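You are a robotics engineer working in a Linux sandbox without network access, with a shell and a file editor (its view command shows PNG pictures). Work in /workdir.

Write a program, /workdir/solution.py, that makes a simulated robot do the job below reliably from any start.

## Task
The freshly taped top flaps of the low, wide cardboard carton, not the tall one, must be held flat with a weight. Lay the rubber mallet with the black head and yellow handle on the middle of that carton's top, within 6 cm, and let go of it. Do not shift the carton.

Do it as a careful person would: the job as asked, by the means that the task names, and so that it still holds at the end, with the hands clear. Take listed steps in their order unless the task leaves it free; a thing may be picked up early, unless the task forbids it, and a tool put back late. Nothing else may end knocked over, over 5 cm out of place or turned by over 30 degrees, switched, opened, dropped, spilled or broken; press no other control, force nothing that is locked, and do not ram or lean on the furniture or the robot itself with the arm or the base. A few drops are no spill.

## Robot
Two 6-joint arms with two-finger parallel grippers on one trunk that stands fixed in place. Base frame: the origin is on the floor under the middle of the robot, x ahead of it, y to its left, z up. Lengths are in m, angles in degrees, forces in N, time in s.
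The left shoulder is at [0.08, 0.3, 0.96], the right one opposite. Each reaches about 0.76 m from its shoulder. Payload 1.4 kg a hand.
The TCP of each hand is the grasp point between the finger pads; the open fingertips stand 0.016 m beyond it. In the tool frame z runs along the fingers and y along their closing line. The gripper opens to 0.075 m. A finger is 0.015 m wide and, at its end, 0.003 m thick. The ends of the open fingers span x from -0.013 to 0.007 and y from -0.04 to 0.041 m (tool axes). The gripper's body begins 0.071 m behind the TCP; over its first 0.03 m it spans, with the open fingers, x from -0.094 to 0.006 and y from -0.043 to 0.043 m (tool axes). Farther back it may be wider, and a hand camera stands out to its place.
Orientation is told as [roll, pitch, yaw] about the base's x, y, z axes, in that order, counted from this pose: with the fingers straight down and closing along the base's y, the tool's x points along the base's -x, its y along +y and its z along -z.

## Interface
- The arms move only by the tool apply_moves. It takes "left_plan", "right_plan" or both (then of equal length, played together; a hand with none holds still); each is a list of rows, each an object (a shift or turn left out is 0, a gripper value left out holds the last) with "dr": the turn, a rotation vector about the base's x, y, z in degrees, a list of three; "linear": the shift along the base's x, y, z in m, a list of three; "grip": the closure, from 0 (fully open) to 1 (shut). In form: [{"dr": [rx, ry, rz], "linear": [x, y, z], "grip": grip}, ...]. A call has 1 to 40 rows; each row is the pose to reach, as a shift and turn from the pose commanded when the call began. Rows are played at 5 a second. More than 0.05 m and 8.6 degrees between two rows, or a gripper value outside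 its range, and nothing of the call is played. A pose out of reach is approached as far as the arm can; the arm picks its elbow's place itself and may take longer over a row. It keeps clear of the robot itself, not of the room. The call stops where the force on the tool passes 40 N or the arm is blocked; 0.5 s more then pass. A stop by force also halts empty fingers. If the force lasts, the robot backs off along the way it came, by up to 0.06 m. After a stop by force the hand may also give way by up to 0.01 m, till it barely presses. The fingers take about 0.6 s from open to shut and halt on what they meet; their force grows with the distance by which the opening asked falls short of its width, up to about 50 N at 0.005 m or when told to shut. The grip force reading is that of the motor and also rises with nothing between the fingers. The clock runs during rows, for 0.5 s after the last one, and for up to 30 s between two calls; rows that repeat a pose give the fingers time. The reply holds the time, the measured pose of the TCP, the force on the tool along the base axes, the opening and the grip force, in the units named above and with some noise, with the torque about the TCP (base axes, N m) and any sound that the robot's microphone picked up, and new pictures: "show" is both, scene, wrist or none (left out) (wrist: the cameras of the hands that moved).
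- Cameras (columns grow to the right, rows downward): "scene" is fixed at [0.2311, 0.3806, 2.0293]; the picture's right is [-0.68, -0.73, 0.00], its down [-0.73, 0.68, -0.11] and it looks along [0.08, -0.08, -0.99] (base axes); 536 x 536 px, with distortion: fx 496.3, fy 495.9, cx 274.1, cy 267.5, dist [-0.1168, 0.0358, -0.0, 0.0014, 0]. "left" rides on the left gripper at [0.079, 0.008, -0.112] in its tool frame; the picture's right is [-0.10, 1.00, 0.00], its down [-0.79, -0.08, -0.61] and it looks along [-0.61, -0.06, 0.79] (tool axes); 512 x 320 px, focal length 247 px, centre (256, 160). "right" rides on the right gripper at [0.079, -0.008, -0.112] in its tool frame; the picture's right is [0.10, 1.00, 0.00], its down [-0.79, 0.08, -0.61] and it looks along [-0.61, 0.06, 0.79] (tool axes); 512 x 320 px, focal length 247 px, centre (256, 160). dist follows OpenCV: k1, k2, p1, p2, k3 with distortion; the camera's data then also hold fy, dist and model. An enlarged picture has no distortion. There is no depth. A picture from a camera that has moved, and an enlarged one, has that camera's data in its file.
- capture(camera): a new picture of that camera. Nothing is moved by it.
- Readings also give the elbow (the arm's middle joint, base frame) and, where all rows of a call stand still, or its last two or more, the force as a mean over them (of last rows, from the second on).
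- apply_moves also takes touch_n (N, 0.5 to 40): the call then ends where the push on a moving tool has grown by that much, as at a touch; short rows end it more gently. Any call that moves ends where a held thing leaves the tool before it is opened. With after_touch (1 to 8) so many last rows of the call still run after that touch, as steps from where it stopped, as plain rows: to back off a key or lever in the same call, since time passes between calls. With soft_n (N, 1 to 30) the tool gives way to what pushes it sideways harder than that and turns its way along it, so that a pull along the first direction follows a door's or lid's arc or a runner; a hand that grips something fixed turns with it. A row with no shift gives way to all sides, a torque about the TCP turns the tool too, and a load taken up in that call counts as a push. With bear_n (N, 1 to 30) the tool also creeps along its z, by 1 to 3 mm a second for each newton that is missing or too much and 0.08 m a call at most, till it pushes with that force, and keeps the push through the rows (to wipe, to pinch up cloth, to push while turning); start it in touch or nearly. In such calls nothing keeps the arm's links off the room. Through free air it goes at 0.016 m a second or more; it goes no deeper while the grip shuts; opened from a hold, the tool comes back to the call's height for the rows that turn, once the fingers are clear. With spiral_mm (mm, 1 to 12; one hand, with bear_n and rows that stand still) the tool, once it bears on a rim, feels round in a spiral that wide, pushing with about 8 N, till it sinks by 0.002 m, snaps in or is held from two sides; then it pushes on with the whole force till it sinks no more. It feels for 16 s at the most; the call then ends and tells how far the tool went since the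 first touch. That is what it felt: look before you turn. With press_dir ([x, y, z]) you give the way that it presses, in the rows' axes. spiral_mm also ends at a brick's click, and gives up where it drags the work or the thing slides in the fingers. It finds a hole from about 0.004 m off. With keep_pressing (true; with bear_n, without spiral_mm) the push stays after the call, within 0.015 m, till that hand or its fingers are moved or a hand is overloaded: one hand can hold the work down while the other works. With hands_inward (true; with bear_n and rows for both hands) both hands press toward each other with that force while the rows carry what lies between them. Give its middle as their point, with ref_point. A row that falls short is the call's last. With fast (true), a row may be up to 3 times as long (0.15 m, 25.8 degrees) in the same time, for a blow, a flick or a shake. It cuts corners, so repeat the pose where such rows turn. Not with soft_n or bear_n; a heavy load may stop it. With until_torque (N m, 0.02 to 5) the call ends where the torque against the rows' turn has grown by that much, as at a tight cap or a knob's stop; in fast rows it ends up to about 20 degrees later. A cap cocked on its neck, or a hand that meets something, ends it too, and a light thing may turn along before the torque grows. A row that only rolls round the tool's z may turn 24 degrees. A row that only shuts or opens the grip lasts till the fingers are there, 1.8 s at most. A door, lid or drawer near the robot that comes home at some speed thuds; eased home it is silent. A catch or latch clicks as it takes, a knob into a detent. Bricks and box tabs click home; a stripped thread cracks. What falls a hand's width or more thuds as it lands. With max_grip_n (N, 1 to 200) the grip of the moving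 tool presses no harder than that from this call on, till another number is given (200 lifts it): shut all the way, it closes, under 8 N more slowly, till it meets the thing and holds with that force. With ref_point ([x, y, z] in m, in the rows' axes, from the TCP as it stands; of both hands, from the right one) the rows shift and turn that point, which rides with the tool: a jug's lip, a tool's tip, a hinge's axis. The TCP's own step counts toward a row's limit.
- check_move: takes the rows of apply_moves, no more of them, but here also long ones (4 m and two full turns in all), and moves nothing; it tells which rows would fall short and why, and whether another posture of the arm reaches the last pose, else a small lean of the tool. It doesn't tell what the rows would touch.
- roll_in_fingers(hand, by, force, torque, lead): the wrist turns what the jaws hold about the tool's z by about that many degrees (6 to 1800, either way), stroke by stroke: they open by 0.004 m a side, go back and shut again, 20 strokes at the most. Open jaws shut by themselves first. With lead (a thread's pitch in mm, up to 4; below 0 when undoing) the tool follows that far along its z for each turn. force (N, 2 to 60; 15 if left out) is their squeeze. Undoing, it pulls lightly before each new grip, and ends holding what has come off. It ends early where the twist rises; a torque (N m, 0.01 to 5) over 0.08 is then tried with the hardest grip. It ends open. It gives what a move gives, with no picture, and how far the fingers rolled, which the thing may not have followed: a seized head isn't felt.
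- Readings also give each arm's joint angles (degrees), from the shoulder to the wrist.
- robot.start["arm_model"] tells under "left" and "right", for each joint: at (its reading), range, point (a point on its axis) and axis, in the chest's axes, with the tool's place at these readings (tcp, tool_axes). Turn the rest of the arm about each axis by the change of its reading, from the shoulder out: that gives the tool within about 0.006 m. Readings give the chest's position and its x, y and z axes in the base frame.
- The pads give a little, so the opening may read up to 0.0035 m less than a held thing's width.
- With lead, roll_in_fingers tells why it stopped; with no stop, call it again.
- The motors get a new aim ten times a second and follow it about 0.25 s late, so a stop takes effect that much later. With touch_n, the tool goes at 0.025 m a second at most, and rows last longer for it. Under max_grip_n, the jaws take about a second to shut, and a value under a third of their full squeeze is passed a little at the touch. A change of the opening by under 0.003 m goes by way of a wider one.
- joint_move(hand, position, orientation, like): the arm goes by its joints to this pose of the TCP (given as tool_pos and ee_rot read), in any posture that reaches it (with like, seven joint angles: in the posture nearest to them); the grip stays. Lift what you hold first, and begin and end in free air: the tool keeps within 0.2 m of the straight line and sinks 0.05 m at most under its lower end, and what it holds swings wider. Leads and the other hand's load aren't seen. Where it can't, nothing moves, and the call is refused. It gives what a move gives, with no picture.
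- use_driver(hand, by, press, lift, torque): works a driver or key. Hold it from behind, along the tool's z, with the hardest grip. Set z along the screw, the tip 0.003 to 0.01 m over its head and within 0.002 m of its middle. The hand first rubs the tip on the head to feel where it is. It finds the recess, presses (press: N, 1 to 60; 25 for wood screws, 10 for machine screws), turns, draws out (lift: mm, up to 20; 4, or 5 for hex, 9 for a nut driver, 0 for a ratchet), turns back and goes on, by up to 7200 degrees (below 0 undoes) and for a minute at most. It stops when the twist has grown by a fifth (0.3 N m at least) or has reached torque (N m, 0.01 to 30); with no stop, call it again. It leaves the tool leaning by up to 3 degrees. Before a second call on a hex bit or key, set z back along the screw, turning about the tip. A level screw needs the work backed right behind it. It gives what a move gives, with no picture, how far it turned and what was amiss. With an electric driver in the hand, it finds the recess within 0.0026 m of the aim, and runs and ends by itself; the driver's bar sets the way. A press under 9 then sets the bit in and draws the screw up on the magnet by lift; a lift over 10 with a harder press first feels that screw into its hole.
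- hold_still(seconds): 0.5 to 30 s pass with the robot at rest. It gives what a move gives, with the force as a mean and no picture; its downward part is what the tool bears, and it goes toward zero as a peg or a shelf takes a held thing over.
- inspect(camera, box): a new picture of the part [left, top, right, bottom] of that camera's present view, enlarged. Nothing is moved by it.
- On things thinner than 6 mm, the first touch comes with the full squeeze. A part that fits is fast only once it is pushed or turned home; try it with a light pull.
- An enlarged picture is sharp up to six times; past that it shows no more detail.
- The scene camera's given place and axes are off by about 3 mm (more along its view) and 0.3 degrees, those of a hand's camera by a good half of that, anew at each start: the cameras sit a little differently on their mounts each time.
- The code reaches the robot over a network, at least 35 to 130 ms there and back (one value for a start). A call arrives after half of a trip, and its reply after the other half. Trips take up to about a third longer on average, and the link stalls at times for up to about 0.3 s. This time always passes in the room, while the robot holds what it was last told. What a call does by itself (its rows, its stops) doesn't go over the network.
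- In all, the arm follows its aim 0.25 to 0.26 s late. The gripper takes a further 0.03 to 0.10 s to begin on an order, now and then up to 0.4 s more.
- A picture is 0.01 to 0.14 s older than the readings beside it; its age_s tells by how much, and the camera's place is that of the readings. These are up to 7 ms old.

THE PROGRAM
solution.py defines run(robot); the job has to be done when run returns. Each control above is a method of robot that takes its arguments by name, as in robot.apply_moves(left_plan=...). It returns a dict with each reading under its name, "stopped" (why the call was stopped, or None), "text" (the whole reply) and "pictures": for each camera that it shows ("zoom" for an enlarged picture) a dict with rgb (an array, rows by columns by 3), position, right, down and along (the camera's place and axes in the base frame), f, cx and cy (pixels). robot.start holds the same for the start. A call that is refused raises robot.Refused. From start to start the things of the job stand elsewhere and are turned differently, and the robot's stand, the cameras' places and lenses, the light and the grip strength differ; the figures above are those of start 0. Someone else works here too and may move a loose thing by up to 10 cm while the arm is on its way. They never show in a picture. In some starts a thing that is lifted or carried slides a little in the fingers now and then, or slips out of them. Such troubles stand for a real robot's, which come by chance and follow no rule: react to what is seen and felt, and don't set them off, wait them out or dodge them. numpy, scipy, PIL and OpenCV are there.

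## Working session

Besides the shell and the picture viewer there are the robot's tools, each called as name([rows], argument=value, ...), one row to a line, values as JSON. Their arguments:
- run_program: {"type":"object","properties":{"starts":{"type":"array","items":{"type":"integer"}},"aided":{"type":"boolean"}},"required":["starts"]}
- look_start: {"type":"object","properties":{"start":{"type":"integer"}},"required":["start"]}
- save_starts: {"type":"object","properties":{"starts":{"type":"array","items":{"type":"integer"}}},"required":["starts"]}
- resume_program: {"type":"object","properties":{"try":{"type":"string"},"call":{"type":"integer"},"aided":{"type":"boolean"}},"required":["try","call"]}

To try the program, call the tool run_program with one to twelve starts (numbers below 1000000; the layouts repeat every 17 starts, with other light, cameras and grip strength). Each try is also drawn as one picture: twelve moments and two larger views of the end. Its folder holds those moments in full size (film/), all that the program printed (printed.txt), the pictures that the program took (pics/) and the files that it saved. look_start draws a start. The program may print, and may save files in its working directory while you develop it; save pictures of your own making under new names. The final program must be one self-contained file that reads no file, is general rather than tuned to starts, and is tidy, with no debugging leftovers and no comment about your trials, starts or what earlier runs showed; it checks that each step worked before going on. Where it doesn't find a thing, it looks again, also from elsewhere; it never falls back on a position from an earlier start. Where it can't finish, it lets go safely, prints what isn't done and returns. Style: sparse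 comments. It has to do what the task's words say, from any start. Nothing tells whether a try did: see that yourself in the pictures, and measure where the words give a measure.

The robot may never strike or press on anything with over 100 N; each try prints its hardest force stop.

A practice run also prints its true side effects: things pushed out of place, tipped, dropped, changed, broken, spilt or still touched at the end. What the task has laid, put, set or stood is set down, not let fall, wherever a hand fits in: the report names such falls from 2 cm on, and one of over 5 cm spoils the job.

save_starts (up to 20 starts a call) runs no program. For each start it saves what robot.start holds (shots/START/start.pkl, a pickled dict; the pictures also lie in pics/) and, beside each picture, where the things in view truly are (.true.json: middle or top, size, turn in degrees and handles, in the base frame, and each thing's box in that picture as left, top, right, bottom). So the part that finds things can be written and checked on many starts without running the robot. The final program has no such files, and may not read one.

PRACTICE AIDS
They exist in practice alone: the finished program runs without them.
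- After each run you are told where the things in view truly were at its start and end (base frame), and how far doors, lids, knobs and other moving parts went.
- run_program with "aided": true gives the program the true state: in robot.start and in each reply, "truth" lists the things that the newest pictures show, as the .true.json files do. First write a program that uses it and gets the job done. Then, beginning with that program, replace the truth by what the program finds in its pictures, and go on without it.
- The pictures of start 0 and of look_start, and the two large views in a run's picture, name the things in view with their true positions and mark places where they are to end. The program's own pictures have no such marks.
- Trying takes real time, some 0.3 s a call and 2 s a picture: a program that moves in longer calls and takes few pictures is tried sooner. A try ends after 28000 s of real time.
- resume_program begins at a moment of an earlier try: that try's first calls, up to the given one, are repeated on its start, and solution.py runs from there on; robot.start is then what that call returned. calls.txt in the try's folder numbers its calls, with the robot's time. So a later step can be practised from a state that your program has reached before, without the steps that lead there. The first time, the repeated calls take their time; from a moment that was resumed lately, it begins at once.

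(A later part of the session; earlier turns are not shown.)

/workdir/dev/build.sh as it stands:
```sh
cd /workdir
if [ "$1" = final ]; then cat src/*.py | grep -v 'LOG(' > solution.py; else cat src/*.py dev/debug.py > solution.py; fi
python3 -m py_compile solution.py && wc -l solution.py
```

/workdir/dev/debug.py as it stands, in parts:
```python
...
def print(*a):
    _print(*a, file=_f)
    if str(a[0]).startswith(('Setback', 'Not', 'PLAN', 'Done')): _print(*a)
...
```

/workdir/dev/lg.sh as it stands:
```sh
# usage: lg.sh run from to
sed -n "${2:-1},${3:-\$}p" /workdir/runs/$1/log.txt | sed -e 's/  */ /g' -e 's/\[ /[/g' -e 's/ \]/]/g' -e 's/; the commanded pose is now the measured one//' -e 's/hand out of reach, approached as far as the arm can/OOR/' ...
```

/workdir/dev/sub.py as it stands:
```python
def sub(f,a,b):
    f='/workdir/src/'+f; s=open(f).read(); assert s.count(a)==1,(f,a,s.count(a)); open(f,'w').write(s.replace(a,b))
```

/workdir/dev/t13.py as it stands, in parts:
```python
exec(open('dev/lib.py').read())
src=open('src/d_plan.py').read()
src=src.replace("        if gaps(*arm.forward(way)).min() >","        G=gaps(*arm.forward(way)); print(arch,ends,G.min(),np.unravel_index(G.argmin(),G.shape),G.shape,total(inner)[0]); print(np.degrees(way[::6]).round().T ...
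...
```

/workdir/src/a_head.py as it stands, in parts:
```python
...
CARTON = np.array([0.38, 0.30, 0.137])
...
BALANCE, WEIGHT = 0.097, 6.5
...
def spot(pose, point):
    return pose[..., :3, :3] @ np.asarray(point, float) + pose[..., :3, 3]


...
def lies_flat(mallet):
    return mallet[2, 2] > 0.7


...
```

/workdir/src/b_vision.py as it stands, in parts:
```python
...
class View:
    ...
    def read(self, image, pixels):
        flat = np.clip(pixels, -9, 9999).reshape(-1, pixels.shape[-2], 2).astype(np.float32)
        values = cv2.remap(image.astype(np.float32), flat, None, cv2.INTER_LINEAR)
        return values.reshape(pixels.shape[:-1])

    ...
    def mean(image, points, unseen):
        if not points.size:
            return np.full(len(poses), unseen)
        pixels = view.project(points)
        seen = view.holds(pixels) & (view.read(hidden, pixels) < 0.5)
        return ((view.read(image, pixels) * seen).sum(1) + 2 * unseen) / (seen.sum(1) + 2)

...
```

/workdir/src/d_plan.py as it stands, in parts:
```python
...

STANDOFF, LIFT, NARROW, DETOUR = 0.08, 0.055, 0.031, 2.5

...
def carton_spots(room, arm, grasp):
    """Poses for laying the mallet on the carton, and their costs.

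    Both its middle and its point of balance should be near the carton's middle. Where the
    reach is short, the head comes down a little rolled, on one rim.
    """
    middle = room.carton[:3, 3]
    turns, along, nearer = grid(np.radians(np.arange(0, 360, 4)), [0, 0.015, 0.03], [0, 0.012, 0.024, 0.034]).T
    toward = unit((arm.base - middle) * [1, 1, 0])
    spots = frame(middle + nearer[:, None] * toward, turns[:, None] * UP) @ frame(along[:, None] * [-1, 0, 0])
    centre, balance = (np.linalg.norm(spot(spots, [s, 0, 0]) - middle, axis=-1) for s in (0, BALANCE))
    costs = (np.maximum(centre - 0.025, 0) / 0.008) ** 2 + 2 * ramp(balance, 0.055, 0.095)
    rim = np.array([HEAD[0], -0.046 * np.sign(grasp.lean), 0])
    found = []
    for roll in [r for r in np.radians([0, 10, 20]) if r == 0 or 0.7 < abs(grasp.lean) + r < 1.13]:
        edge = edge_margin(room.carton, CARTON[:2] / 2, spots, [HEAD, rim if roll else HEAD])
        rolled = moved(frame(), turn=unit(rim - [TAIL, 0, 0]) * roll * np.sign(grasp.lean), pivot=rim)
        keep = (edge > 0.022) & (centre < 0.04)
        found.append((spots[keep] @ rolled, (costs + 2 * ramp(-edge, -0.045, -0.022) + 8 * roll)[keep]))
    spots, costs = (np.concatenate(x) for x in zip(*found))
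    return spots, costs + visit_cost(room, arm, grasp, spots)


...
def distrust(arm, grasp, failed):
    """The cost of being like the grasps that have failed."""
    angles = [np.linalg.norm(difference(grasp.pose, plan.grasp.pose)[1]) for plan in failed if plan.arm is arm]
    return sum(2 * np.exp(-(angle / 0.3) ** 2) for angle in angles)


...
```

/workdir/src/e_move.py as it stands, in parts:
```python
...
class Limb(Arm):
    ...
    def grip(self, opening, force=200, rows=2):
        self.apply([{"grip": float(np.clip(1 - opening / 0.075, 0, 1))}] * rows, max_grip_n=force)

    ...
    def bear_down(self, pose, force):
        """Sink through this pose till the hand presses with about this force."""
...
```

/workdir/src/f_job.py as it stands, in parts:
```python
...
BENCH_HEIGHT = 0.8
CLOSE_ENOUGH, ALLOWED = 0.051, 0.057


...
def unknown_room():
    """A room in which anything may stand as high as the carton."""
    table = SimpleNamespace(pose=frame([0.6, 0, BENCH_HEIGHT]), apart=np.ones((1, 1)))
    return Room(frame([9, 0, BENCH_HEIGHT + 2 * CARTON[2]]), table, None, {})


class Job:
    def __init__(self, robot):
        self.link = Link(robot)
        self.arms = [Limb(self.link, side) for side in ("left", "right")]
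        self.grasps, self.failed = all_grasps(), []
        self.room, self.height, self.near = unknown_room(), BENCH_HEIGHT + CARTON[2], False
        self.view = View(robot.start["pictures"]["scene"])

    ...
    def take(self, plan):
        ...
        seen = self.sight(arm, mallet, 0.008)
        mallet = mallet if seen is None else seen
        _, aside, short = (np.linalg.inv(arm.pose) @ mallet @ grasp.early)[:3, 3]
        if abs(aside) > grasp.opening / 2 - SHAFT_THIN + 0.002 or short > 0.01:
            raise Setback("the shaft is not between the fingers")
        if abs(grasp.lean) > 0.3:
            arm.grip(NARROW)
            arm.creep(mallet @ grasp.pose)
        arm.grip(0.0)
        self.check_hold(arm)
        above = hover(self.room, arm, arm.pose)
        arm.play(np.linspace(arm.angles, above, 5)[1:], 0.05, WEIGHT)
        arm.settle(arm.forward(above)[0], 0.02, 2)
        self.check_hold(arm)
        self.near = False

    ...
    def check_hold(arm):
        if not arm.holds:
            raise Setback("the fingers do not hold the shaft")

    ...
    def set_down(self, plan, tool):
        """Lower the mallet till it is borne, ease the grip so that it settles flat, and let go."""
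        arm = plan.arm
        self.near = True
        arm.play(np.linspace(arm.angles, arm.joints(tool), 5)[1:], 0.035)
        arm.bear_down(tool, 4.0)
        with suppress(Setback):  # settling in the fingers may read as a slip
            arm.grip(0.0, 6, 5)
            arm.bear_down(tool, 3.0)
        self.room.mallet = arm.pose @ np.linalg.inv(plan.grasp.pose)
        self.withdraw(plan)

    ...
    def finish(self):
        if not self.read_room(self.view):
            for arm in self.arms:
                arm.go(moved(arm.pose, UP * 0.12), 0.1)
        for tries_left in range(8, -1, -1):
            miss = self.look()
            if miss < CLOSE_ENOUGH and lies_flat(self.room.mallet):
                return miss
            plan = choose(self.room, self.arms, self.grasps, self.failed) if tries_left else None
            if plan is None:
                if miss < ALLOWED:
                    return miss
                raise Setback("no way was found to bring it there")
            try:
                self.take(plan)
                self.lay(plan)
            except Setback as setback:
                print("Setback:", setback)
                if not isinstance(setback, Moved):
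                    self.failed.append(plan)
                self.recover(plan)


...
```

```bash
cd /workdir; cat > dev/err.py <<'E'
import re,glob,sys,numpy as np
np.set_printoptions(precision=1,suppress=True)
A=[]
for f in sorted(sum([glob.glob(f'runs/{a}*/log.txt') for a in sys.argv[1:]],[])):
    L=open(f).read().split('\n'); plan=None
    for l in L:
        if l.startswith('PLAN'): plan=l
        if l.startswith('Setback'): plan=None
        if l.startswith('ROOM') and plan:
            v=[np.array(x.split(),float) for x in re.findall(r'\[(.*?)\]',l)]; g=np.array(re.search(r'\[(.*?)\]',plan).group(1).split(),float)
            if g[2]<.87: continue
            sh=np.array([.08,.3 if 'left' in plan else -.3]); r=g[:2]-sh; d=np.linalg.norm(r); r/=d; t=np.array([-r[1],r[0]])
            e=(v[1]-g)[:2]*1000; yaw=float(plan.split()[-1]); dy=(float(re.search(r'\] (\S+) (flat|ON)',l).group(1))-yaw+180)%360-180
            lean=float(plan.split()[3]); a=np.radians(yaw)
            A.append([e@r,e@t*np.sign(sh[1]),e@[np.cos(a),np.sin(a)],np.linalg.norm(e),dy,np.linalg.norm((g-v[0])[:2])*1000,np.linalg.norm((v[1]-v[0])[:2])*1000,d*1000,lean,float(re.search(r'roll (\S+)',plan).group(1))])
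A=np.array(A); print('radial tang along |e| dyaw planned final dist lean roll'); print(A[np.argsort(A[:,7])].round().astype(int)); print(A.mean(0),A.std(0))
E
python3 dev/err.py 014 015 016 017; for s in 22 35 36; do grep -B9 "^Setback" runs/017_start$s/log.txt | grep "T rub"; done
```

```text
radial tang along |e| dyaw planned final dist lean roll
[[-12   8 -12  14  -5  27  40 377  12   0]
 [  5  14   4  15  -4  27  27 392   0   0]
 [ -2   3  -2   3  -5  27  29 393   0   0]
 [  0  -8   7   8  -3  30  24 443  12   0]
 [-16  -4  16  16  -3  30  14 448   0   0]
 [-14  -1   6  14  -2  26  29 482 -24   0]
 [  0 -14  14  14  -1  30  16 482  12   0]
 [  1 -14 -12  14  -2  26  40 495 -24   0]
 [  3   8  -2   9  -3  25  26 537  24   0]
 [-10  -9  13  13  -1  24  35 592  12   0]
 [  1  -6   2   6  -1  24  24 594  12   0]
 [ -3  -1   1   3  -2  26  26 597  44   0]
 [ -1  -6  -5   6  -2  26  33 599  44   0]
 [ -3   4  -3   5   1  31  36 608  34   0]
 [ -4  -1   1   4   0  26  27 609 -34   0]
 [ -5   1   2   5   2  30  31 611  34   0]
 [  1   0   0   1   0  27  27 612 -34   0]
 [  2   0  -2   2   2  25  26 629  44   0]
 [  2   0  -2   2   1   5   8 633   0   0]
 [ -8   9   6  12   2  21  25 644  44   0]
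 [ -6  16  14  17   2  22  23 645  34  10]
 [-12 -11 -13  16   0  31  47 645  44   0]
 [-20   1  -6  20   1  32  51 647  34   9]
 [-13 -11 -10  17   2  30  47 654  24  20]
 [-14   2  -5  14   1  30  37 674  44   9]
 [-10   6  -2  12  -1  29  36 682 -54   0]
 [ -4   0   1   4  -1  29  30 684 -54   0]
 [  1   2  -3   3   3  30  33 686  54   0]
 [ -1  -6  -6   6  -2  24  26 697  54   0]
 [-12   2   4  13   3  27  37 731 -54  10]
 [ -3  -9  -8   9   4  35  42 732 -54  10]
 [ -4  -3  -2   5   3  24  28 732 -54  10]
 [-10  -6  -3  11   0  24  34 732 -54  10]
 [-12   8  -4  14   0  34  47 734 -54  10]
 [-10  -5  -3  11   5  26  37 735 -54   9]
 [ -4   0   1   4   1  25  28 738 -54  10]
 [ -2  -2  -1   2   1  25  27 742 -54  10]]
[ -5.4  -0.9  -0.4   9.4  -0.1  26.9  31.2 612.6  -1.1   3.4] [  6.2   7.    7.    5.3   2.4   4.7   9.2 105.9  39.1   5.2]
       T rub [0.48, -0.12, 0.819] yaw 149.0 tilt 0 z [0.79, 0.848]
       T rub [0.436, 0.166, 0.819] yaw -99.0 tilt 0 z [0.79, 0.848]
       T rub [0.468, 0.118, 0.819] yaw -98.0 tilt 0 z [0.79, 0.848]
       T rub [0.486, 0.091, 0.819] yaw -98.0 tilt 0 z [0.79, 0.848]
       T rub [0.451, 0.357, 0.819] yaw -168.0 tilt 0 z [0.79, 0.848]
```

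```bash
cd /workdir; python3 - <<'E'
exec(open('dev/sub.py').read())
sub('d_plan.py',"    return sum(2 * np.exp(-(angle / 0.3) ** 2) for angle in angles)","    return 0.7 * sum(np.exp(-(angle / 0.3) ** 2) for angle in angles) ** 2")
sub('d_plan.py','''    centre, balance = (np.linalg.norm(spot(spots, [s, 0, 0]) - middle, axis=-1) for s in (0, BALANCE))
''','''    centre, balance = (np.linalg.norm(spot(spots, [s, 0, 0]) + FALLS_SHORT * toward - middle, axis=-1)
                       for s in (0, BALANCE))
''')
sub('d_plan.py',"keep = (edge > 0.022) & (centre < 0.04)","keep = (edge > 0.022) & (centre < 0.046)")
sub('d_plan.py',"STANDOFF, LIFT, NARROW, DETOUR = 0.08, 0.055, 0.031, 2.5","STANDOFF, LIFT, NARROW, FALLS_SHORT, DETOUR = 0.08, 0.055, 0.031, 0.006, 2.5")
sub('d_plan.py',"(np.maximum(centre - 0.025, 0) / 0.008) ** 2","(np.maximum(centre - 0.025, 0) / 0.009) ** 2")
sub('f_job.py',"self.room, self.height, self.near = unknown_room(), BENCH_HEIGHT + CARTON[2], False\n","self.room, self.height = unknown_room(), BENCH_HEIGHT + CARTON[2]\n        self.near = self.laid = False\n")
sub('f_job.py','''        arm.grip(0.0)
        self.check_hold(arm)
''','''        arm.grip(0.0)
        self.check_hold(arm)
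        self.laid = False
''')
sub('f_job.py','''        arm.bear_down(tool, 4.0)
''','''        arm.bear_down(tool, 4.0)
        self.laid = arm.holds
''')
sub('f_job.py',"range(8, -1, -1)","range(TRIES, -1, -1)")
sub('f_job.py',"if miss < CLOSE_ENOUGH and lies_flat(self.room.mallet):","if miss < CLOSE_ENOUGH and self.laid and lies_flat(self.room.mallet):")
sub('f_job.py',"CLOSE_ENOUGH, ALLOWED = 0.051, 0.057\n","CLOSE_ENOUGH, ALLOWED = 0.052, 0.057\nTRIES = 16\n")
E
sh dev/build.sh
```

```text
1212 solution.py
```

run_program(starts=[38,39,40,41,42,43,44,45,46,47,48,49], aided=true)

```text
start 38: the program ran to its end; ended at 90 s after 39 calls; force stops 0; side effects: none; picture: runs/018_start38/film.png
truly, at the start (base frame, m): rubber mallet middle [0.45, -0.069, 0.819], turned 125.0 degrees; carton middle [0.675, 0.191, 0.859], turned 52.0 degrees; tape measure middle [0.652, -0.228, 0.823], turned -135.0 degrees
truly, at the end (base frame, m): rubber mallet middle [0.678, 0.161, 0.956], turned 104.0 degrees; carton middle [0.675, 0.191, 0.859], turned 52.0 degrees
PLAN left lean -34 tilt -9 cam-head s 0.083 cost 2.6 roll 0 [0.678 0.159 0.919] 104
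Done: the mallet lies 3.1 cm from the middle of the low carton's top.

start 39: the program ran to its end; ended at 89 s after 35 calls; force stops 0; side effects: none; picture: runs/018_start39/film.png
truly, at the start (base frame, m): rubber mallet middle [0.408, -0.131, 0.819], turned 149.0 degrees; carton middle [0.648, 0.077, 0.859], turned -56.0 degrees; tape measure middle [0.652, -0.298, 0.823], turned -135.0 degrees
truly, at the end (base frame, m): rubber mallet middle [0.643, 0.098, 0.956], turned -109.0 degrees; carton middle [0.648, 0.077, 0.859], turned -56.0 degrees
PLAN left lean 34 tilt 0 cam-head s 0.087 cost 2.7 roll 0 [0.642 0.091 0.923] -108
Done: the mallet lies 2.2 cm from the middle of the low carton's top.

start 40: the program ran to its end; ended at 97 s after 39 calls; force stops 0; side effects: none; picture: runs/018_start40/film.png
truly, at the start (base frame, m): rubber mallet middle [0.747, -0.318, 0.819], turned -132.0 degrees; carton middle [0.592, -0.002, 0.859], turned -102.0 degrees
truly, at the end (base frame, m): rubber mallet middle [0.59, 0.015, 0.956], turned -102.0 degrees; carton middle [0.592, -0.002, 0.859], turned -102.0 degrees
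PLAN right lean 44 tilt -9 cam-head s 0.081 cost 4.6 roll 0 [0.597 0.018 0.93 ] -100
Done: the mallet lies 2.1 cm from the middle of the low carton's top.

start 41: the program ran to its end; ended at 182 s after 80 calls; force stops 0; side effects: none; picture: runs/018_start41/film.png
truly, at the start (base frame, m): rubber mallet middle [0.523, -0.141, 0.819], turned -45.0 degrees; carton middle [0.631, 0.062, 0.859], turned -43.0 degrees; tape measure middle [0.742, -0.318, 0.823], turned -135.0 degrees
truly, at the end (base frame, m): rubber mallet middle [0.616, 0.059, 0.956], turned -38.0 degrees; carton middle [0.631, 0.062, 0.859], turned -43.0 degrees
PLAN right lean 34 tilt 28 cam-head s 0.081 cost 7.1 roll 10 [0.61  0.069 0.925] -40
Setback: stopped in row 16 (right hand): the held thing left the tool; the commanded pose is now the measured one
PLAN right lean 24 tilt 28 cam-tail s 0.069 cost 8.3 roll 20 [0.608 0.067 0.929] -33
Setback: stopped in row 4 (right hand): the held thing left the tool; the commanded pose is now the measured one
PLAN right lean 44 tilt 18 cam-head s 0.083 cost 5.2 roll 0 [0.61  0.07  0.921] -40
Done: the mallet lies 1.6 cm from the middle of the low carton's top.

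start 42: the program ran to its end; ended at 555 s after 242 calls; force stops 0; side effects: none; picture: runs/018_start42/film.png
truly, at the start (base frame, m): rubber mallet middle [0.389, 0.016, 0.818], turned -42.0 degrees; carton middle [0.62, 0.176, 0.859], turned 149.0 degrees; tape measure middle [0.652, -0.158, 0.823], turned -135.0 degrees
truly, at the end (base frame, m): rubber mallet middle [0.582, 0.156, 0.956], turned -61.0 degrees; carton middle [0.621, 0.176, 0.859], turned 149.0 degrees; tape measure middle [0.652, -0.158, 0.823], turned -135.0 degrees
PLAN right lean 54 tilt 0 cam-head s 0.087 cost 4.7 roll 0 [0.591 0.154 0.923] -60
PLAN right lean 54 tilt 0 cam-head s 0.087 cost 4.7 roll 0 [0.585 0.167 0.922] -64
PLAN right lean 54 tilt 0 cam-head s 0.087 cost 4.7 roll 0 [0.591 0.154 0.922] -60
PLAN right lean 54 tilt 0 cam-head s 0.087 cost 4.7 roll 0 [0.591 0.154 0.922] -60
PLAN right lean 54 tilt 0 cam-head s 0.087 cost 4.7 roll 0 [0.592 0.154 0.922] -60
PLAN right lean 54 tilt 0 cam-head s 0.087 cost 4.7 roll 0 [0.592 0.154 0.922] -60
PLAN right lean 54 tilt 0 cam-head s 0.087 cost 4.7 roll 0 [0.592 0.154 0.922] -60
Done: the mallet lies 4.3 cm from the middle of the low carton's top.

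start 43: the program ran to its end; ended at 119 s after 41 calls; force stops 0; side effects: none; picture: runs/018_start43/film.png
truly, at the start (base frame, m): rubber mallet middle [0.457, -0.202, 0.819], turned 140.0 degrees; carton middle [0.665, 0.105, 0.859], turned 44.0 degrees; tape measure middle [0.65, -0.297, 0.823], turned -135.0 degrees
truly, at the end (base frame, m): rubber mallet middle [0.662, 0.07, 0.956], turned 130.0 degrees; carton middle [0.665, 0.105, 0.859], turned 44.0 degrees
PLAN right lean -54 tilt 0 cam-head s 0.087 cost 5.4 roll 10 [0.684 0.077 0.935] 132
Setback: something has been moved
PLAN right lean -54 tilt 0 cam-head s 0.087 cost 5.4 roll 10 [0.684 0.077 0.935] 132
Done: the mallet lies 3.5 cm from the middle of the low carton's top.

start 44: the program ran to its end; ended at 90 s after 37 calls; force stops 0; side effects: none; picture: runs/018_start44/film.png
truly, at the start (base frame, m): rubber mallet middle [0.534, 0.245, 0.819], turned -174.0 degrees; carton middle [0.452, 0.508, 0.859], turned 176.0 degrees
truly, at the end (base frame, m): rubber mallet middle [0.474, 0.49, 0.956], turned 149.0 degrees; carton middle [0.452, 0.508, 0.859], turned 176.0 degrees
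PLAN left lean -12 tilt -9 cam-head s 0.085 cost 1.7 roll 0 [0.481 0.494 0.929] 152
Done: the mallet lies 2.8 cm from the middle of the low carton's top.

start 45: the program ran to its end; ended at 92 s after 37 calls; force stops 0; side effects: none; picture: runs/018_start45/film.png
truly, at the start (base frame, m): rubber mallet middle [0.525, -0.093, 0.819], turned 128.0 degrees; carton middle [0.803, 0.081, 0.859], turned -59.0 degrees; tape measure middle [0.813, -0.318, 0.823], turned -135.0 degrees
truly, at the end (base frame, m): rubber mallet middle [0.775, 0.078, 0.956], turned 96.0 degrees; carton middle [0.803, 0.081, 0.859], turned -59.0 degrees
PLAN left lean -54 tilt -18 cam-head s 0.075 cost 9.8 roll 9 [0.785 0.082 0.938] 96
Done: the mallet lies 2.8 cm from the middle of the low carton's top.

start 46: the program ran to its end; ended at 99 s after 34 calls; force stops 0; side effects: none; picture: runs/018_start46/film.png
truly, at the start (base frame, m): rubber mallet middle [0.476, -0.144, 0.819], turned -45.0 degrees; carton middle [0.618, 0.107, 0.859], turned -38.0 degrees; tape measure middle [0.688, -0.264, 0.823], turned -135.0 degrees
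truly, at the end (base frame, m): rubber mallet middle [0.586, 0.093, 0.956], turned -38.0 degrees; carton middle [0.618, 0.107, 0.859], turned -38.0 degrees
PLAN right lean 44 tilt 18 cam-head s 0.083 cost 6.4 roll 0 [0.599 0.093 0.924] -40
Done: the mallet lies 3.6 cm from the middle of the low carton's top.

start 47: the program ran to its end; ended at 131 s after 50 calls; force stops 0; side effects: none; picture: runs/018_start47/film.png
truly, at the start (base frame, m): rubber mallet middle [0.547, -0.173, 0.819], turned 125.0 degrees; carton middle [0.683, 0.134, 0.859], turned -140.0 degrees; tape measure middle [0.718, -0.294, 0.823], turned -135.0 degrees
truly, at the end (base frame, m): rubber mallet middle [0.679, 0.114, 0.956], turned 105.0 degrees; carton middle [0.683, 0.134, 0.859], turned -140.0 degrees
PLAN left lean 0 tilt -40 cam-head s 0.069 cost 6.5 roll 0 [0.685 0.133 0.931] 168
Setback: something has been moved
PLAN left lean -34 tilt -18 cam-head s 0.077 cost 4.2 roll 0 [0.681 0.107 0.931] 104
Done: the mallet lies 2.1 cm from the middle of the low carton's top.

start 48: the program ran to its end; ended at 85 s after 33 calls; force stops 0; side effects: none; picture: runs/018_start48/film.png
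truly, at the start (base frame, m): rubber mallet middle [0.379, 0.0, 0.819], turned 97.0 degrees; carton middle [0.684, -0.165, 0.859], turned 72.0 degrees; tape measure middle [0.416, -0.35, 0.823], turned 180.0 degrees
truly, at the end (base frame, m): rubber mallet middle [0.681, -0.188, 0.956], turned 89.0 degrees; carton middle [0.684, -0.165, 0.859], turned 72.0 degrees; tape measure middle [0.416, -0.35, 0.823], turned 180.0 degrees
PLAN right lean -34 tilt 28 cam-tail s 0.065 cost 7.6 roll 0 [ 0.679 -0.183  0.925] 88
Done: the mallet lies 2.5 cm from the middle of the low carton's top.

start 49: the program ran to its end; ended at 207 s after 86 calls; force stops 0; side effects: none; picture: runs/018_start49/film.png
truly, at the start (base frame, m): rubber mallet middle [0.489, -0.066, 0.819], turned -7.0 degrees; carton middle [0.804, 0.081, 0.859], turned -40.0 degrees; tape measure middle [0.79, -0.27, 0.823], turned -135.0 degrees
truly, at the end (base frame, m): rubber mallet middle [0.804, 0.104, 0.94], turned -106.0 degrees; carton middle [0.804, 0.081, 0.859], turned -40.0 degrees
PLAN right lean 0 tilt 28 cam-tail s 0.075 cost 14.5 roll 0 [ 0.518 -0.102  0.787] 108
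PLAN left lean -54 tilt -18 cam-head s 0.075 cost 8.9 roll 10 [0.787 0.086 0.928] 92
Setback: stopped in row 9 (left hand): the held thing left the tool; the commanded pose is now the measured one
PLAN left lean 44 tilt -18 cam-head s 0.075 cost 12.1 roll 20 [0.796 0.099 0.932] -129
Done: the mallet lies 2.5 cm from the middle of the low carton's top.
```

```bash
cd /workdir; python3 dev/rep.py 018 | cut -c1-200; grep -E "ROOM" runs/018_start42/log.txt; sh dev/lg.sh 018_start42 36 68 | cut -c1-170
```

```text
018_start38 car [0. 0. 0.] Fmax 14.0 sight min [0.62 0.92 0.94] held (0.0218, 0.0222) rel ['z0.956 t2'] stops 0 OOR 1 snd 0
018_start39 car [0. 0. 0.] Fmax 15.0 sight min [0.77 0.89 0.95] held (0.0209, 0.0218) rel ['z0.958 t5'] stops 0 OOR 1 snd 0
018_start40 car [0. 0. 1.] Fmax 14.0 sight min [0.66 0.85 0.86] held (0.0207, 0.0213) rel ['z0.956 t0'] stops 0 OOR 0 snd 0
018_start41 car [0. 0. 1.] Fmax 19.0 sight min [0.53 0.71 0.83] held (0.0205, 0.0247) rel ['z0.956 t0'] stops 4 OOR 0 snd 0
018_start42 car [1. 0. 1.] Fmax 20.0 sight min [0.66 0.62 0.81] held (0.0185, 0.0199) rel ['z0.957 t1', 'z0.956 t0', 'z0.956 t1', 'z0.956 t0', 'z0.956 t0', 'z0.956 t1', 'z0.956 t0'] stops 0 OOR 0 snd 
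018_start43 car [0. 0. 0.] Fmax 16.0 sight min [0.8  0.77 0.87] held (0.0194, 0.02) rel ['z0.956 t1'] stops 0 OOR 0 snd 0
018_start44 car [0. 0. 1.] Fmax 10.0 sight min [0.66 0.86 0.95] held (0.0226, 0.023) rel ['z0.956 t0'] stops 0 OOR 0 snd 0
018_start45 car [0. 0. 1.] Fmax 20.0 sight min [0.69 0.98 0.88] held (0.0202, 0.0205) rel ['z0.956 t0'] stops 0 OOR 0 snd 0
018_start46 car [0. 0. 1.] Fmax 16.0 sight min [0.74 0.8  0.87] held (0.0203, 0.0207) rel ['z0.956 t0'] stops 0 OOR 0 snd 0
018_start47 car [0. 0. 1.] Fmax 13.0 sight min [0.66 0.99 0.87] held (0.0221, 0.0227) rel ['z0.957 t3'] stops 0 OOR 1 snd 0
018_start48 car [0. 0. 1.] Fmax 19.0 sight min [0.65 0.83 0.81] held (0.0221, 0.0224) rel ['z0.956 t2'] stops 0 OOR 1 snd 0
018_start49 car [0. 0. 0.] Fmax 16.0 sight min [0.55 0.83 0.93] held (0.0173, 0.0242) rel ['z0.819 t0', 'z0.978 t124'] stops 2 OOR 0 snd 0
ROOM carton [0.609 0.17  0.923] 149 mallet [0.376 0.009 0.786] -42 flat
ROOM carton [0.609 0.17  0.922] 149 mallet [0.564 0.142 0.923] -59 flat
ROOM carton [0.61  0.17  0.922] 149 mallet [0.556 0.157 0.923] -63 flat
ROOM carton [0.61  0.17  0.922] 149 mallet [0.561 0.144 0.923] -59 flat
ROOM carton [0.61  0.17  0.922] 149 mallet [0.561 0.145 0.923] -59 flat
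ROOM carton [0.61  0.17  0.922] 149 mallet [0.563 0.145 0.922] -59 flat
ROOM carton [0.61  0.17  0.922] 149 mallet [0.564 0.143 0.923] -59 flat
ROOM carton [0.61  0.17  0.922] 149 mallet [0.571 0.15  0.923] -61 flat
 24 capture scene
 25 t75 r n14 [3 5 -73] [-4 5 1] -> [636 80 950] [-55 4 120] F [-4 -3 -2] gap 0.0185 lag [10 7 37] q [0.1 0.9 -1.1 -4.8 -1.1 -1.] 
 T rub [0.579, 0.15, 0.962] yaw -59.0 tilt 7 z [0.926, 0.998]
 26 t78 r n14 [-19 -11 -70] [-6 11 0] -> [637 79 947] [-54 4 120] F [6 5 2] gap 0.0185 lag [-9 -5 -30] q [-0.1 -1.3 0.4 3.1 1. 1.4] 
 T rub [0.579, 0.151, 0.96] yaw -59.0 tilt 7 z [0.924, 0.997]
 27 t80 r n5 [0 0 0] [0 0 0] -> [635 78 943] [-53 4 120] F [-1 -1 2] gap 0.0192 lag [-7 -3 -26] q [-0. -1.4 0.2 2.3 0.9 1.2] 
 T rub [0.576, 0.149, 0.957] yaw -59.0 tilt 2 z [0.925, 0.989]
 28 t81 r n1 [2 1 1] [0 -1 0] -> [635 77 942] [-53 4 120] F [-3 -2 2] gap 0.0193 lag [-5 -1 -23] q [-0. -1.4 0.2 1.4 0.7 0.7] 
 T rub [0.575, 0.148, 0.957] yaw -59.0 tilt 1 z [0.926, 0.987]
 T car [0.62, 0.176, 0.858] yaw 149.0 tilt 0 z [0.79, 0.927]
 29 t82 r n2 [0 0 0] [0 0 0] -> [640 82 954] [-56 4 120] F [-1 -1 3] gap 0.0498 lag [-10 -6 -35] q [-0.1 -1.7 0.1 4.3 0.9 0.9] 
 T rub [0.575, 0.148, 0.956] yaw -59.0 tilt 0 z [0.927, 0.985]
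 30 t85 r n11 [-10 -3 54] [3 -6 -1] -> [622 72 964] [-55 4 120] F [7 5 0] gap 0.0502 lag [-1 0 9] q [0.2 1.1 0.8 -1. -0.7 0.4] 
 T car [0.62, 0.176, 0.859] yaw 149.0 tilt 0 z [0.79, 0.927]
 31 t87 r n4 [-19 -10 18] [0 0 0] -> [603 62 981] [-56 4 120] F [7 6 1] gap 0.0502 lag [-1 0 9] q [0.2 0.8 0.1 -0.2 -0.6 0.2] 
 32 t88 r n5 [-7 -4 36] [-1 0 0] -> [595 58 1013] [-56 4 120] F [-1 -2 -4] gap 0.0502 lag [-1 0 13] q [0.2 0.7 -1. 0.8 -0.6 -0.1] 
 33 t97 r n29 [-265 -406 6] [74 26 -94] -> [333 -348 1034] [0 -41 -10] F [4 0 1] gap 0.0502 lag [-4 1 -2] q [-0.1 0.3 0.3 0.8 0.2 0.3] 
 34 capture scene
ROOM carton [0.609 0.17 0.922] 149 mallet [0.564 0.142 0.923] -59 flat
PLAN right lean 54 tilt 0 cam-head s 0.087 cost 4.7 roll 0 [0.585 0.167 0.922] -64
 35 t109 r n2 [0 0 0] [0 0 0] -> [333 -348 1033] [0 -40 -10] F [2 0 2] gap 0.0404 lag [-3 1 -1] q [-0. 0.3 0.1 0.7 0.1 0.4] 
 36 t117 r n26 [227 388 -15] [-74 -24 97] -> [554 38 1019] [-54 4 121] F [-5 -5 -2] gap 0.0404 lag [2 3 -2] q [0.2 -0.7 -0.5 -0.3 -0.3 -0.3] 
 37 capture right
 SIGHT ag 0.82 y 0.99 d 0.90 shift [3. 21. -10.] turn [-1.2 -0.2 -0.3]
 38 capture scene
 39 t120 r n8 [37 16 -49] [0 2 0] -> [589 56 970] [-53 4 122] F [-4 -3 0] gap 0.0404 lag [4 0 -2] q [-0.3 -0.8 -0.9 0. 0.3 -0.1] 
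 40 capture right
 SIGHT ag 0.73 y 0.99 d 0.81 shift [4. -0. 4.] turn [-0.9 0.7 0.1]
 41 t122 r n4 [21 4 -14] [0 2 0] -> [613 62 959] [-52 3 121] F [-10 -8 -1] gap 0.0404 lag [1 -1 -5] q [-0.2 -0.8 -0.8 0.7 0.3 0.] 
 42 capture right
 SIGHT ag 0.69 y 0.90 d 0.90 shift [-1. 2. -1.] turn [1.4 -1. -1.6]
 43 t124 r n4 [6 8 -3] [0 -3 -2] -> [619 66 953] [-53 4 119] F [-6 -6 -1] gap 0.0404 lag [1 3 -2] q [0.3 -0.7 -0.4 -0.8 -0.5 0.3] 
 44 t125 r n3 [5 4 -9] [-1 0 1] -> [626 71 951] [-54 4 120] F [-8 -7 0] gap 0.0399 lag [0 2 -9] q [0.1 -1. -0.4 -0. 0.3 -0.1] 
```

```bash
cd /workdir; for s in 41 49; do sh dev/lg.sh 018_start$s | grep -E -B6 -A1 "^Setback" | cut -c1-150; grep ROOM runs/018_start$s/log.txt; done
```

```text
 17 t49 r n2 [0 0 0] [0 0 0] -> [573 -195 833] [-44 26 114] F [-3 -1 3] gap 0.0309 lag [0 -2 -7] q [-0.2 -1. -0.1 -0.2 0.1 -0.3] 
 18 t50 r n2 [-4 -1 -8] [0 0 0] -> [573 -196 833] [-44 26 114] F [-1 1 9] gap 0.0308 lag [-5 -3 -15] q [-0.2 -1.6 0.6 -0.8 0.5 0.] 
 19 t51 r n2 [0 0 0] [0 0 0] -> [573 -195 833] [-44 26 114] F [-1 0 4] gap 0.0224 lag [-4 -3 -15] q [-0.2 -1.6 0.6 -0.9 0.3 -0.4] 
 T rub [0.524, -0.141, 0.819] yaw -45.0 tilt 0 z [0.79, 0.848]
 20 t55 r n16 [21 5 118] [2 -8 0] -> [587 -190 924] [-51 27 111] F [0 0 0] gap 0.0 lag [3 -3 13] q [-0.2 1. -0.6 0.4 -0.7 -0.3] stopped in row 16 (rig
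 T rub [0.527, -0.135, 0.819] yaw -43.0 tilt 0 z [0.79, 0.848]
Setback: stopped in row 16 (right hand): the held thing left the tool
 21 t57 r n2 [0 0 0] [0 0 0] -> [587 -190 924] [-51 27 111] F [-1 -1 0] gap 0.0505 lag [0 0 0] q [0. -0. -0. 0. -0. 0.] 
--
 40 t97 r n2 [0 0 0] [0 0 0] -> [576 -170 831] [29 -30 -58] F [-3 0 2] gap 0.0235 lag [4 1 -4] q [0.1 -1.1 -0.8 -0.5 -0.1 0.3] 
 T rub [0.53, -0.131, 0.819] yaw -44.0 tilt 0 z [0.79, 0.848]
 41 t100 r n14 [14 2 106] [2 -6 0] -> [584 -168 911] [33 -30 -60] F [1 0 -2] gap 0.0247 lag [10 2 22] q [0.1 1.4 -0.9 -1.3 -0.5 0.3] 
 T rub [0.511, -0.129, 0.836] yaw -45.0 tilt 11 z [0.793, 0.88]
 42 t101 r n8 [-17 -4 -59] [-3 6 0] -> [588 -167 916] [34 -31 -61] F [-2 0 0] gap 0.0 lag [-11 -3 -41] q [0.5 -3.2 2.4 -1.1 -1.7 -0.3] stopped in row 
 T rub [0.503, -0.133, 0.819] yaw -45.0 tilt 0 z [0.79, 0.848]
Setback: stopped in row 4 (right hand): the held thing left the tool
 43 t103 r n2 [0 0 0] [0 0 0] -> [587 -168 916] [34 -31 -61] F [-3 -1 -2] gap 0.0498 lag [0 0 0] q [-0. -0. 0. -0.2 0. 0.] 
ROOM carton [0.632 0.066 0.921] 137 mallet [ 0.524 -0.14   0.785] -45 flat
ROOM carton [0.632 0.067 0.92 ] 138 mallet [ 0.528 -0.133  0.785] -43 flat
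ROOM carton [0.632 0.067 0.921] 137 mallet [ 0.503 -0.131  0.786] -44 flat
ROOM carton [0.632 0.066 0.92 ] 137 mallet [0.616 0.062 0.922] -38 flat
 46 t112 l n2 [7 0 -3] [-1 -1 0] -> [508 -35 814] [54 -9 -84] F [-2 2 2] gap 0.0311 lag [2 1 -7] q [0.2 -1.1 -0.4 -0.6 -0.2 0.4] 
 47 t114 l n2 [0 0 0] [0 0 0] -> [508 -35 812] [54 -9 -84] F [-4 3 1] gap 0.0205 lag [2 1 -6] q [0.3 -0.8 -0.2 -0.6 -0.3 0.4] 
 48 t117 l n14 [10 -7 107] [-3 -5 1] -> [509 -36 870] [54 -9 -85] F [0 0 -7] gap 0.0173 lag [11 -5 44] q [0. 2.9 -1.5 -1.9 2.5 1.] 
 T rub [0.538, -0.096, 0.863] yaw 104.0 tilt 53 z [0.8, 0.925]
 49 t121 l n9 [68 -60 71] [2 -3 -25] -> [574 -95 970] [60 -10 -106] F [0 -1 1] gap 0.0 lag [14 -6 15] q [1.3 -1.1 -3.9 0.4 -3.8 4.1] stopped in row 9 
 T rub [0.569, -0.161, 0.826] yaw 102.0 tilt 84 z [0.752, 0.9]
Setback: stopped in row 9 (left hand): the held thing left the tool
 50 t123 l n2 [0 0 0] [0 0 0] -> [574 -95 970] [60 -10 -106] F [2 -2 2] gap 0.0502 lag [0 0 0] q [-0. 0.1 0.1 -0.2 -0. -0.] 
ROOM carton [0.811 0.08  0.924] 140 mallet [ 0.495 -0.068  0.785] -7 flat
ROOM carton [0.811 0.08  0.924] 140 mallet [ 0.535 -0.106  0.787] 110 flat
ROOM carton [0.811 0.08  0.924] 140 mallet [ 0.553 -0.169  0.821] 102 ON END
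ROOM carton [0.811 0.08  0.924] 140 mallet [0.811 0.104 0.922] -106 flat
```

```bash
cd /workdir && ls && wc -l src/*.py && cat src/f_job.py
```

```text
__pycache__
dev
m0.png
m1.png
m2.png
pics
runs
shots
solution.py
src
src_old1
start0
v.png
   88 src/a_head.py
  354 src/b_vision.py
  109 src/c_robot.py
  228 src/d_plan.py
  136 src/e_move.py
  233 src/f_job.py
 1148 total

# ---------------------------------------------------------------- the job

PARK = np.radians([0, 115, 105, 60, 0, 0])
BENCH_HEIGHT = 0.8
CLOSE_ENOUGH, ALLOWED = 0.052, 0.057
TRIES = 16


class Moved(Setback):
    """The mallet or the carton is no longer where it was seen."""


def unknown_room():
    """A room in which anything may stand as high as the carton."""
    table = SimpleNamespace(pose=frame([0.6, 0, BENCH_HEIGHT]), apart=np.ones((1, 1)))
    return Room(frame([9, 0, BENCH_HEIGHT + 2 * CARTON[2]]), table, None, {})


class Job:
    def __init__(self, robot):
        self.link = Link(robot)
        self.arms = [Limb(self.link, side) for side in ("left", "right")]
        self.grasps, self.failed = all_grasps(), []
        self.room, self.height = unknown_room(), BENCH_HEIGHT + CARTON[2]
        self.near = self.laid = False
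        self.view = View(robot.start["pictures"]["scene"])

    def travel(self, arm, end, load=None):
        for _ in range(3):
            way = route(self.room, arm, arm.angles, end, arm.gap, load)
            if way is None:
                raise Setback(f"there is no clear way for the {arm.side} arm")
            for leg in np.array_split(way[1:], 1 if load is None else 3):
                arm.play(leg, 0.15 if load is None else 0.1)
            if arm.off(arm.forward(end)[0]) < 0.045:
                return
        raise Setback(f"the {arm.side} arm did not arrive")

    def arm_mask(self, view):
        mask = np.zeros(view.light.shape, np.uint8)
        for arm in self.arms:
            for *centre, radius in np.vstack([arm.forward(arm.angles)[1], placed(arm.pose, hand_balls(arm.gap))]):
                size = view.data["f"] * (radius + 0.02) / np.linalg.norm(centre - view.place)
                cv2.circle(mask, tuple(view.project(np.array(centre)).astype(int).tolist()), int(size), 1, -1)
        return mask

    def read_room(self, view):
        """True if the picture shows the carton and the table; the mallet may still be missing."""
        carton = find_carton(view, self.height)
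        if carton is None:
            return False
        hidden = self.arm_mask(view) | view.paint([carry(carton, carton_corners())], 4)
        mallet = find_mallet(view, carton)
        if mallet is not None:
            hidden |= view.paint([carry(mallet, mallet_parts()[0]), carry(mallet, mallet_balls()[3:, :3])], 9)
        table = survey_table(view, carton[2, 3] - CARTON[2], hidden)
        if table is None:
            return False
        self.room, self.height = Room(carton, table, mallet, self.room.parked), carton[2, 3]
        return True

    def parkings(self, arm):
        """Folded postures, first those that hide least of the table."""
        postures = PARK + np.radians([-15, 10, 35, 65])[:, None] * [arm.outward, 0, 0, 0, 0, 0]
        steps = np.linspace(-TABLE / 2, TABLE / 2, 16)
        rays = unit(carry(self.room.table.pose, grid(steps, steps, [0.0])) - self.view.place)
        tool, links = arm.forward(postures)
        balls = np.concatenate([links, placed(tool, hand_balls(0.075))], 1)
        apart = np.linalg.norm(np.cross(balls[:, :, None, :3] - self.view.place, rays), axis=-1) - balls[..., 3:]
        hides = (apart.min(1) < 0.02).mean(1)
        near = ramp(-self.room.void(tool[:, :3, 3]), -0.25, 0.0)
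        return postures[np.argsort(hides + 0.03 * near + 0.0025 * np.arange(4) ** 2)]

    def park(self, arm, joints):
        self.room.parked[arm] = joints
        if arm.off(arm.forward(joints)[0]) < 0.045:
            return
        try:
            self.travel(arm, joints)
        except Setback:
            arm.go(moved(arm.pose, UP * 0.06), 0.05, 0.0)
            self.travel(arm, joints)
        if np.abs(arm.aim - arm.angles).max() > 0.025:
            arm.aim = arm.angles + arm.wound

    def look(self):
        """Fold the arms away, and find the carton and the mallet; how far apart their middles lie."""
        for k in range(4):
            for arm in self.arms:
                self.park(arm, self.parkings(arm)[k])
            if self.read_room(self.link.view("scene")) and self.room.mallet is not None:
                LOG("room", self.room)
                if not self.room.on_carton(self.room.mallet):
                    return np.inf
                return np.linalg.norm((spot(self.room.mallet, on_handle(0)) - self.room.carton[:3, 3])[:2])
        raise Setback("the mallet and the low carton were not both found")

    def sight(self, arm, prior, span):
        return track_mallet(self.link.view(arm.side), prior, arm.pose, arm.gap, span)

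    def carton_moved(self):
        carton = find_carton(self.link.view("scene"), self.height, 1e-3)
        if carton is None:
            return False
        shift, turn = difference(self.room.carton, carton)
        if np.linalg.norm(shift) < 0.015 and abs(np.sin(turn[2])) < 0.08:
            return False
        self.room.carton = carton
        return True

    def take(self, plan):
        """Grip the shaft, guided by the hand's camera, and lift the mallet a little."""
        arm, grasp = plan.arm, plan.grasp
        arm.grip(grasp.opening)
        self.travel(arm, arm.joints(lookout(plan.mallet @ grasp.pose)))
        mallet = self.sight(arm, plan.mallet, 0.032)
        if mallet is None:
            raise Setback("the hand's camera does not show the mallet")
        if self.carton_moved() or np.linalg.norm((spot(mallet, HEAD) - spot(plan.mallet, HEAD))[:2]) > 0.035:
            raise Moved("something has been moved")
        self.near = True
        for standoff, span in ((0.05, 0.016), (0.022, 0.01)):
            arm.settle(mallet @ grasp.early @ frame(-UP * standoff), 0.003)
            mallet = self.sight(arm, mallet, span)
            if mallet is None:
                raise Setback("the mallet was lost from sight")
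        arm.creep(mallet @ grasp.early)
        seen = self.sight(arm, mallet, 0.008)
        mallet = mallet if seen is None else seen
        _, aside, short = (np.linalg.inv(arm.pose) @ mallet @ grasp.early)[:3, 3]
        if abs(aside) > grasp.opening / 2 - SHAFT_THIN + 0.002 or short > 0.01:
            raise Setback("the shaft is not between the fingers")
        if abs(grasp.lean) > 0.3:
            arm.grip(NARROW)
            arm.creep(mallet @ grasp.pose)
        arm.grip(0.0)
        self.check_hold(arm)
        self.laid = False
        above = hover(self.room, arm, arm.pose)
        arm.play(np.linspace(arm.angles, above, 5)[1:], 0.05, WEIGHT)
        arm.settle(arm.forward(above)[0], 0.02, 2)
        self.check_hold(arm)
        self.near = False

    @staticmethod
    def check_hold(arm):
        if not arm.holds:
            raise Setback("the fingers do not hold the shaft")

    def lay(self, plan):
        """Carry the mallet over its goal and set it down there."""
        arm, grasp = plan.arm, plan.grasp
        for _ in range(3):
            self.travel(arm, hover(self.room, arm, plan.goal @ grasp.pose), np.linalg.inv(grasp.pose))
            self.check_hold(arm)
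            if not (self.carton_moved() and self.room.on_carton(plan.goal)):
                break
            spots, costs = carton_spots(self.room, arm, grasp)
            if np.isinf(costs.min()):
                raise Setback("the carton has been moved out of this grasp's reach")
            plan.goal = spots[(costs + 2 * np.linalg.norm(difference(plan.goal, spots)[1], axis=1)).argmin()]
        self.set_down(plan, plan.goal @ grasp.pose)

    def set_down(self, plan, tool):
        """Lower the mallet till it is borne, ease the grip so that it settles flat, and let go."""
        arm = plan.arm
        self.near = True
        arm.play(np.linspace(arm.angles, arm.joints(tool), 5)[1:], 0.035)
        arm.bear_down(tool, 4.0)
        self.laid = arm.holds
        with suppress(Setback):  # settling in the fingers may read as a slip
            arm.grip(0.0, 6, 5)
            arm.bear_down(tool, 3.0)
        self.room.mallet = arm.pose @ np.linalg.inv(plan.grasp.pose)
        self.withdraw(plan)

    def withdraw(self, plan):
        arm, grasp = plan.arm, plan.grasp
        arm.grip(max(grasp.opening, 0.05))
        tool = arm.pose
        outward = -tool[:3, :3] @ (grasp.inward @ grasp.pose[:3, :3])
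        arm.go(moved(tool, outward * 0.025), 0.04, 0.0)
        arm.settle(moved(tool, outward * 0.05), 0.012, 2)
        arm.settle(moved(tool, outward * 0.06 + UP * 0.025), 0.015, 2)
        self.near = False

    def recover(self, plan):
        """After a setback: lay the mallet down if it is still held, and get the hand clear."""
        arm = plan.arm
        for goal in (plan.goal, plan.mallet):
            if arm.holds:
                try:
                    self.near, plan.goal = False, goal
                    arm.play([hover(self.room, arm, arm.pose)], 0.05, WEIGHT)
                    return self.lay(plan)
                except Setback as setback:
                    print("Setback:", setback)
        if arm.holds:
            self.set_down(plan, arm.pose)
        elif self.near or arm.load:
            self.room.mallet = None
            self.withdraw(plan)

    def finish(self):
        if not self.read_room(self.view):
            for arm in self.arms:
                arm.go(moved(arm.pose, UP * 0.12), 0.1)
        for tries_left in range(TRIES, -1, -1):
            miss = self.look()
            if miss < CLOSE_ENOUGH and self.laid and lies_flat(self.room.mallet):
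                return miss
            plan = choose(self.room, self.arms, self.grasps, self.failed) if tries_left else None
            if plan is None:
                if miss < ALLOWED:
                    return miss
                raise Setback("no way was found to bring it there")
            try:
                self.take(plan)
                self.lay(plan)
            except Setback as setback:
                print("Setback:", setback)
                if not isinstance(setback, Moved):
                    self.failed.append(plan)
                self.recover(plan)


def run(robot):
    try:
        miss = Job(robot).finish()
        print(f"Done: the mallet lies {100 * miss:.1f} cm from the middle of the low carton's top.")
    except Setback as setback:
        print(f"Not done: the mallet is not known to lie on the middle of the low carton, since {setback}.")
```

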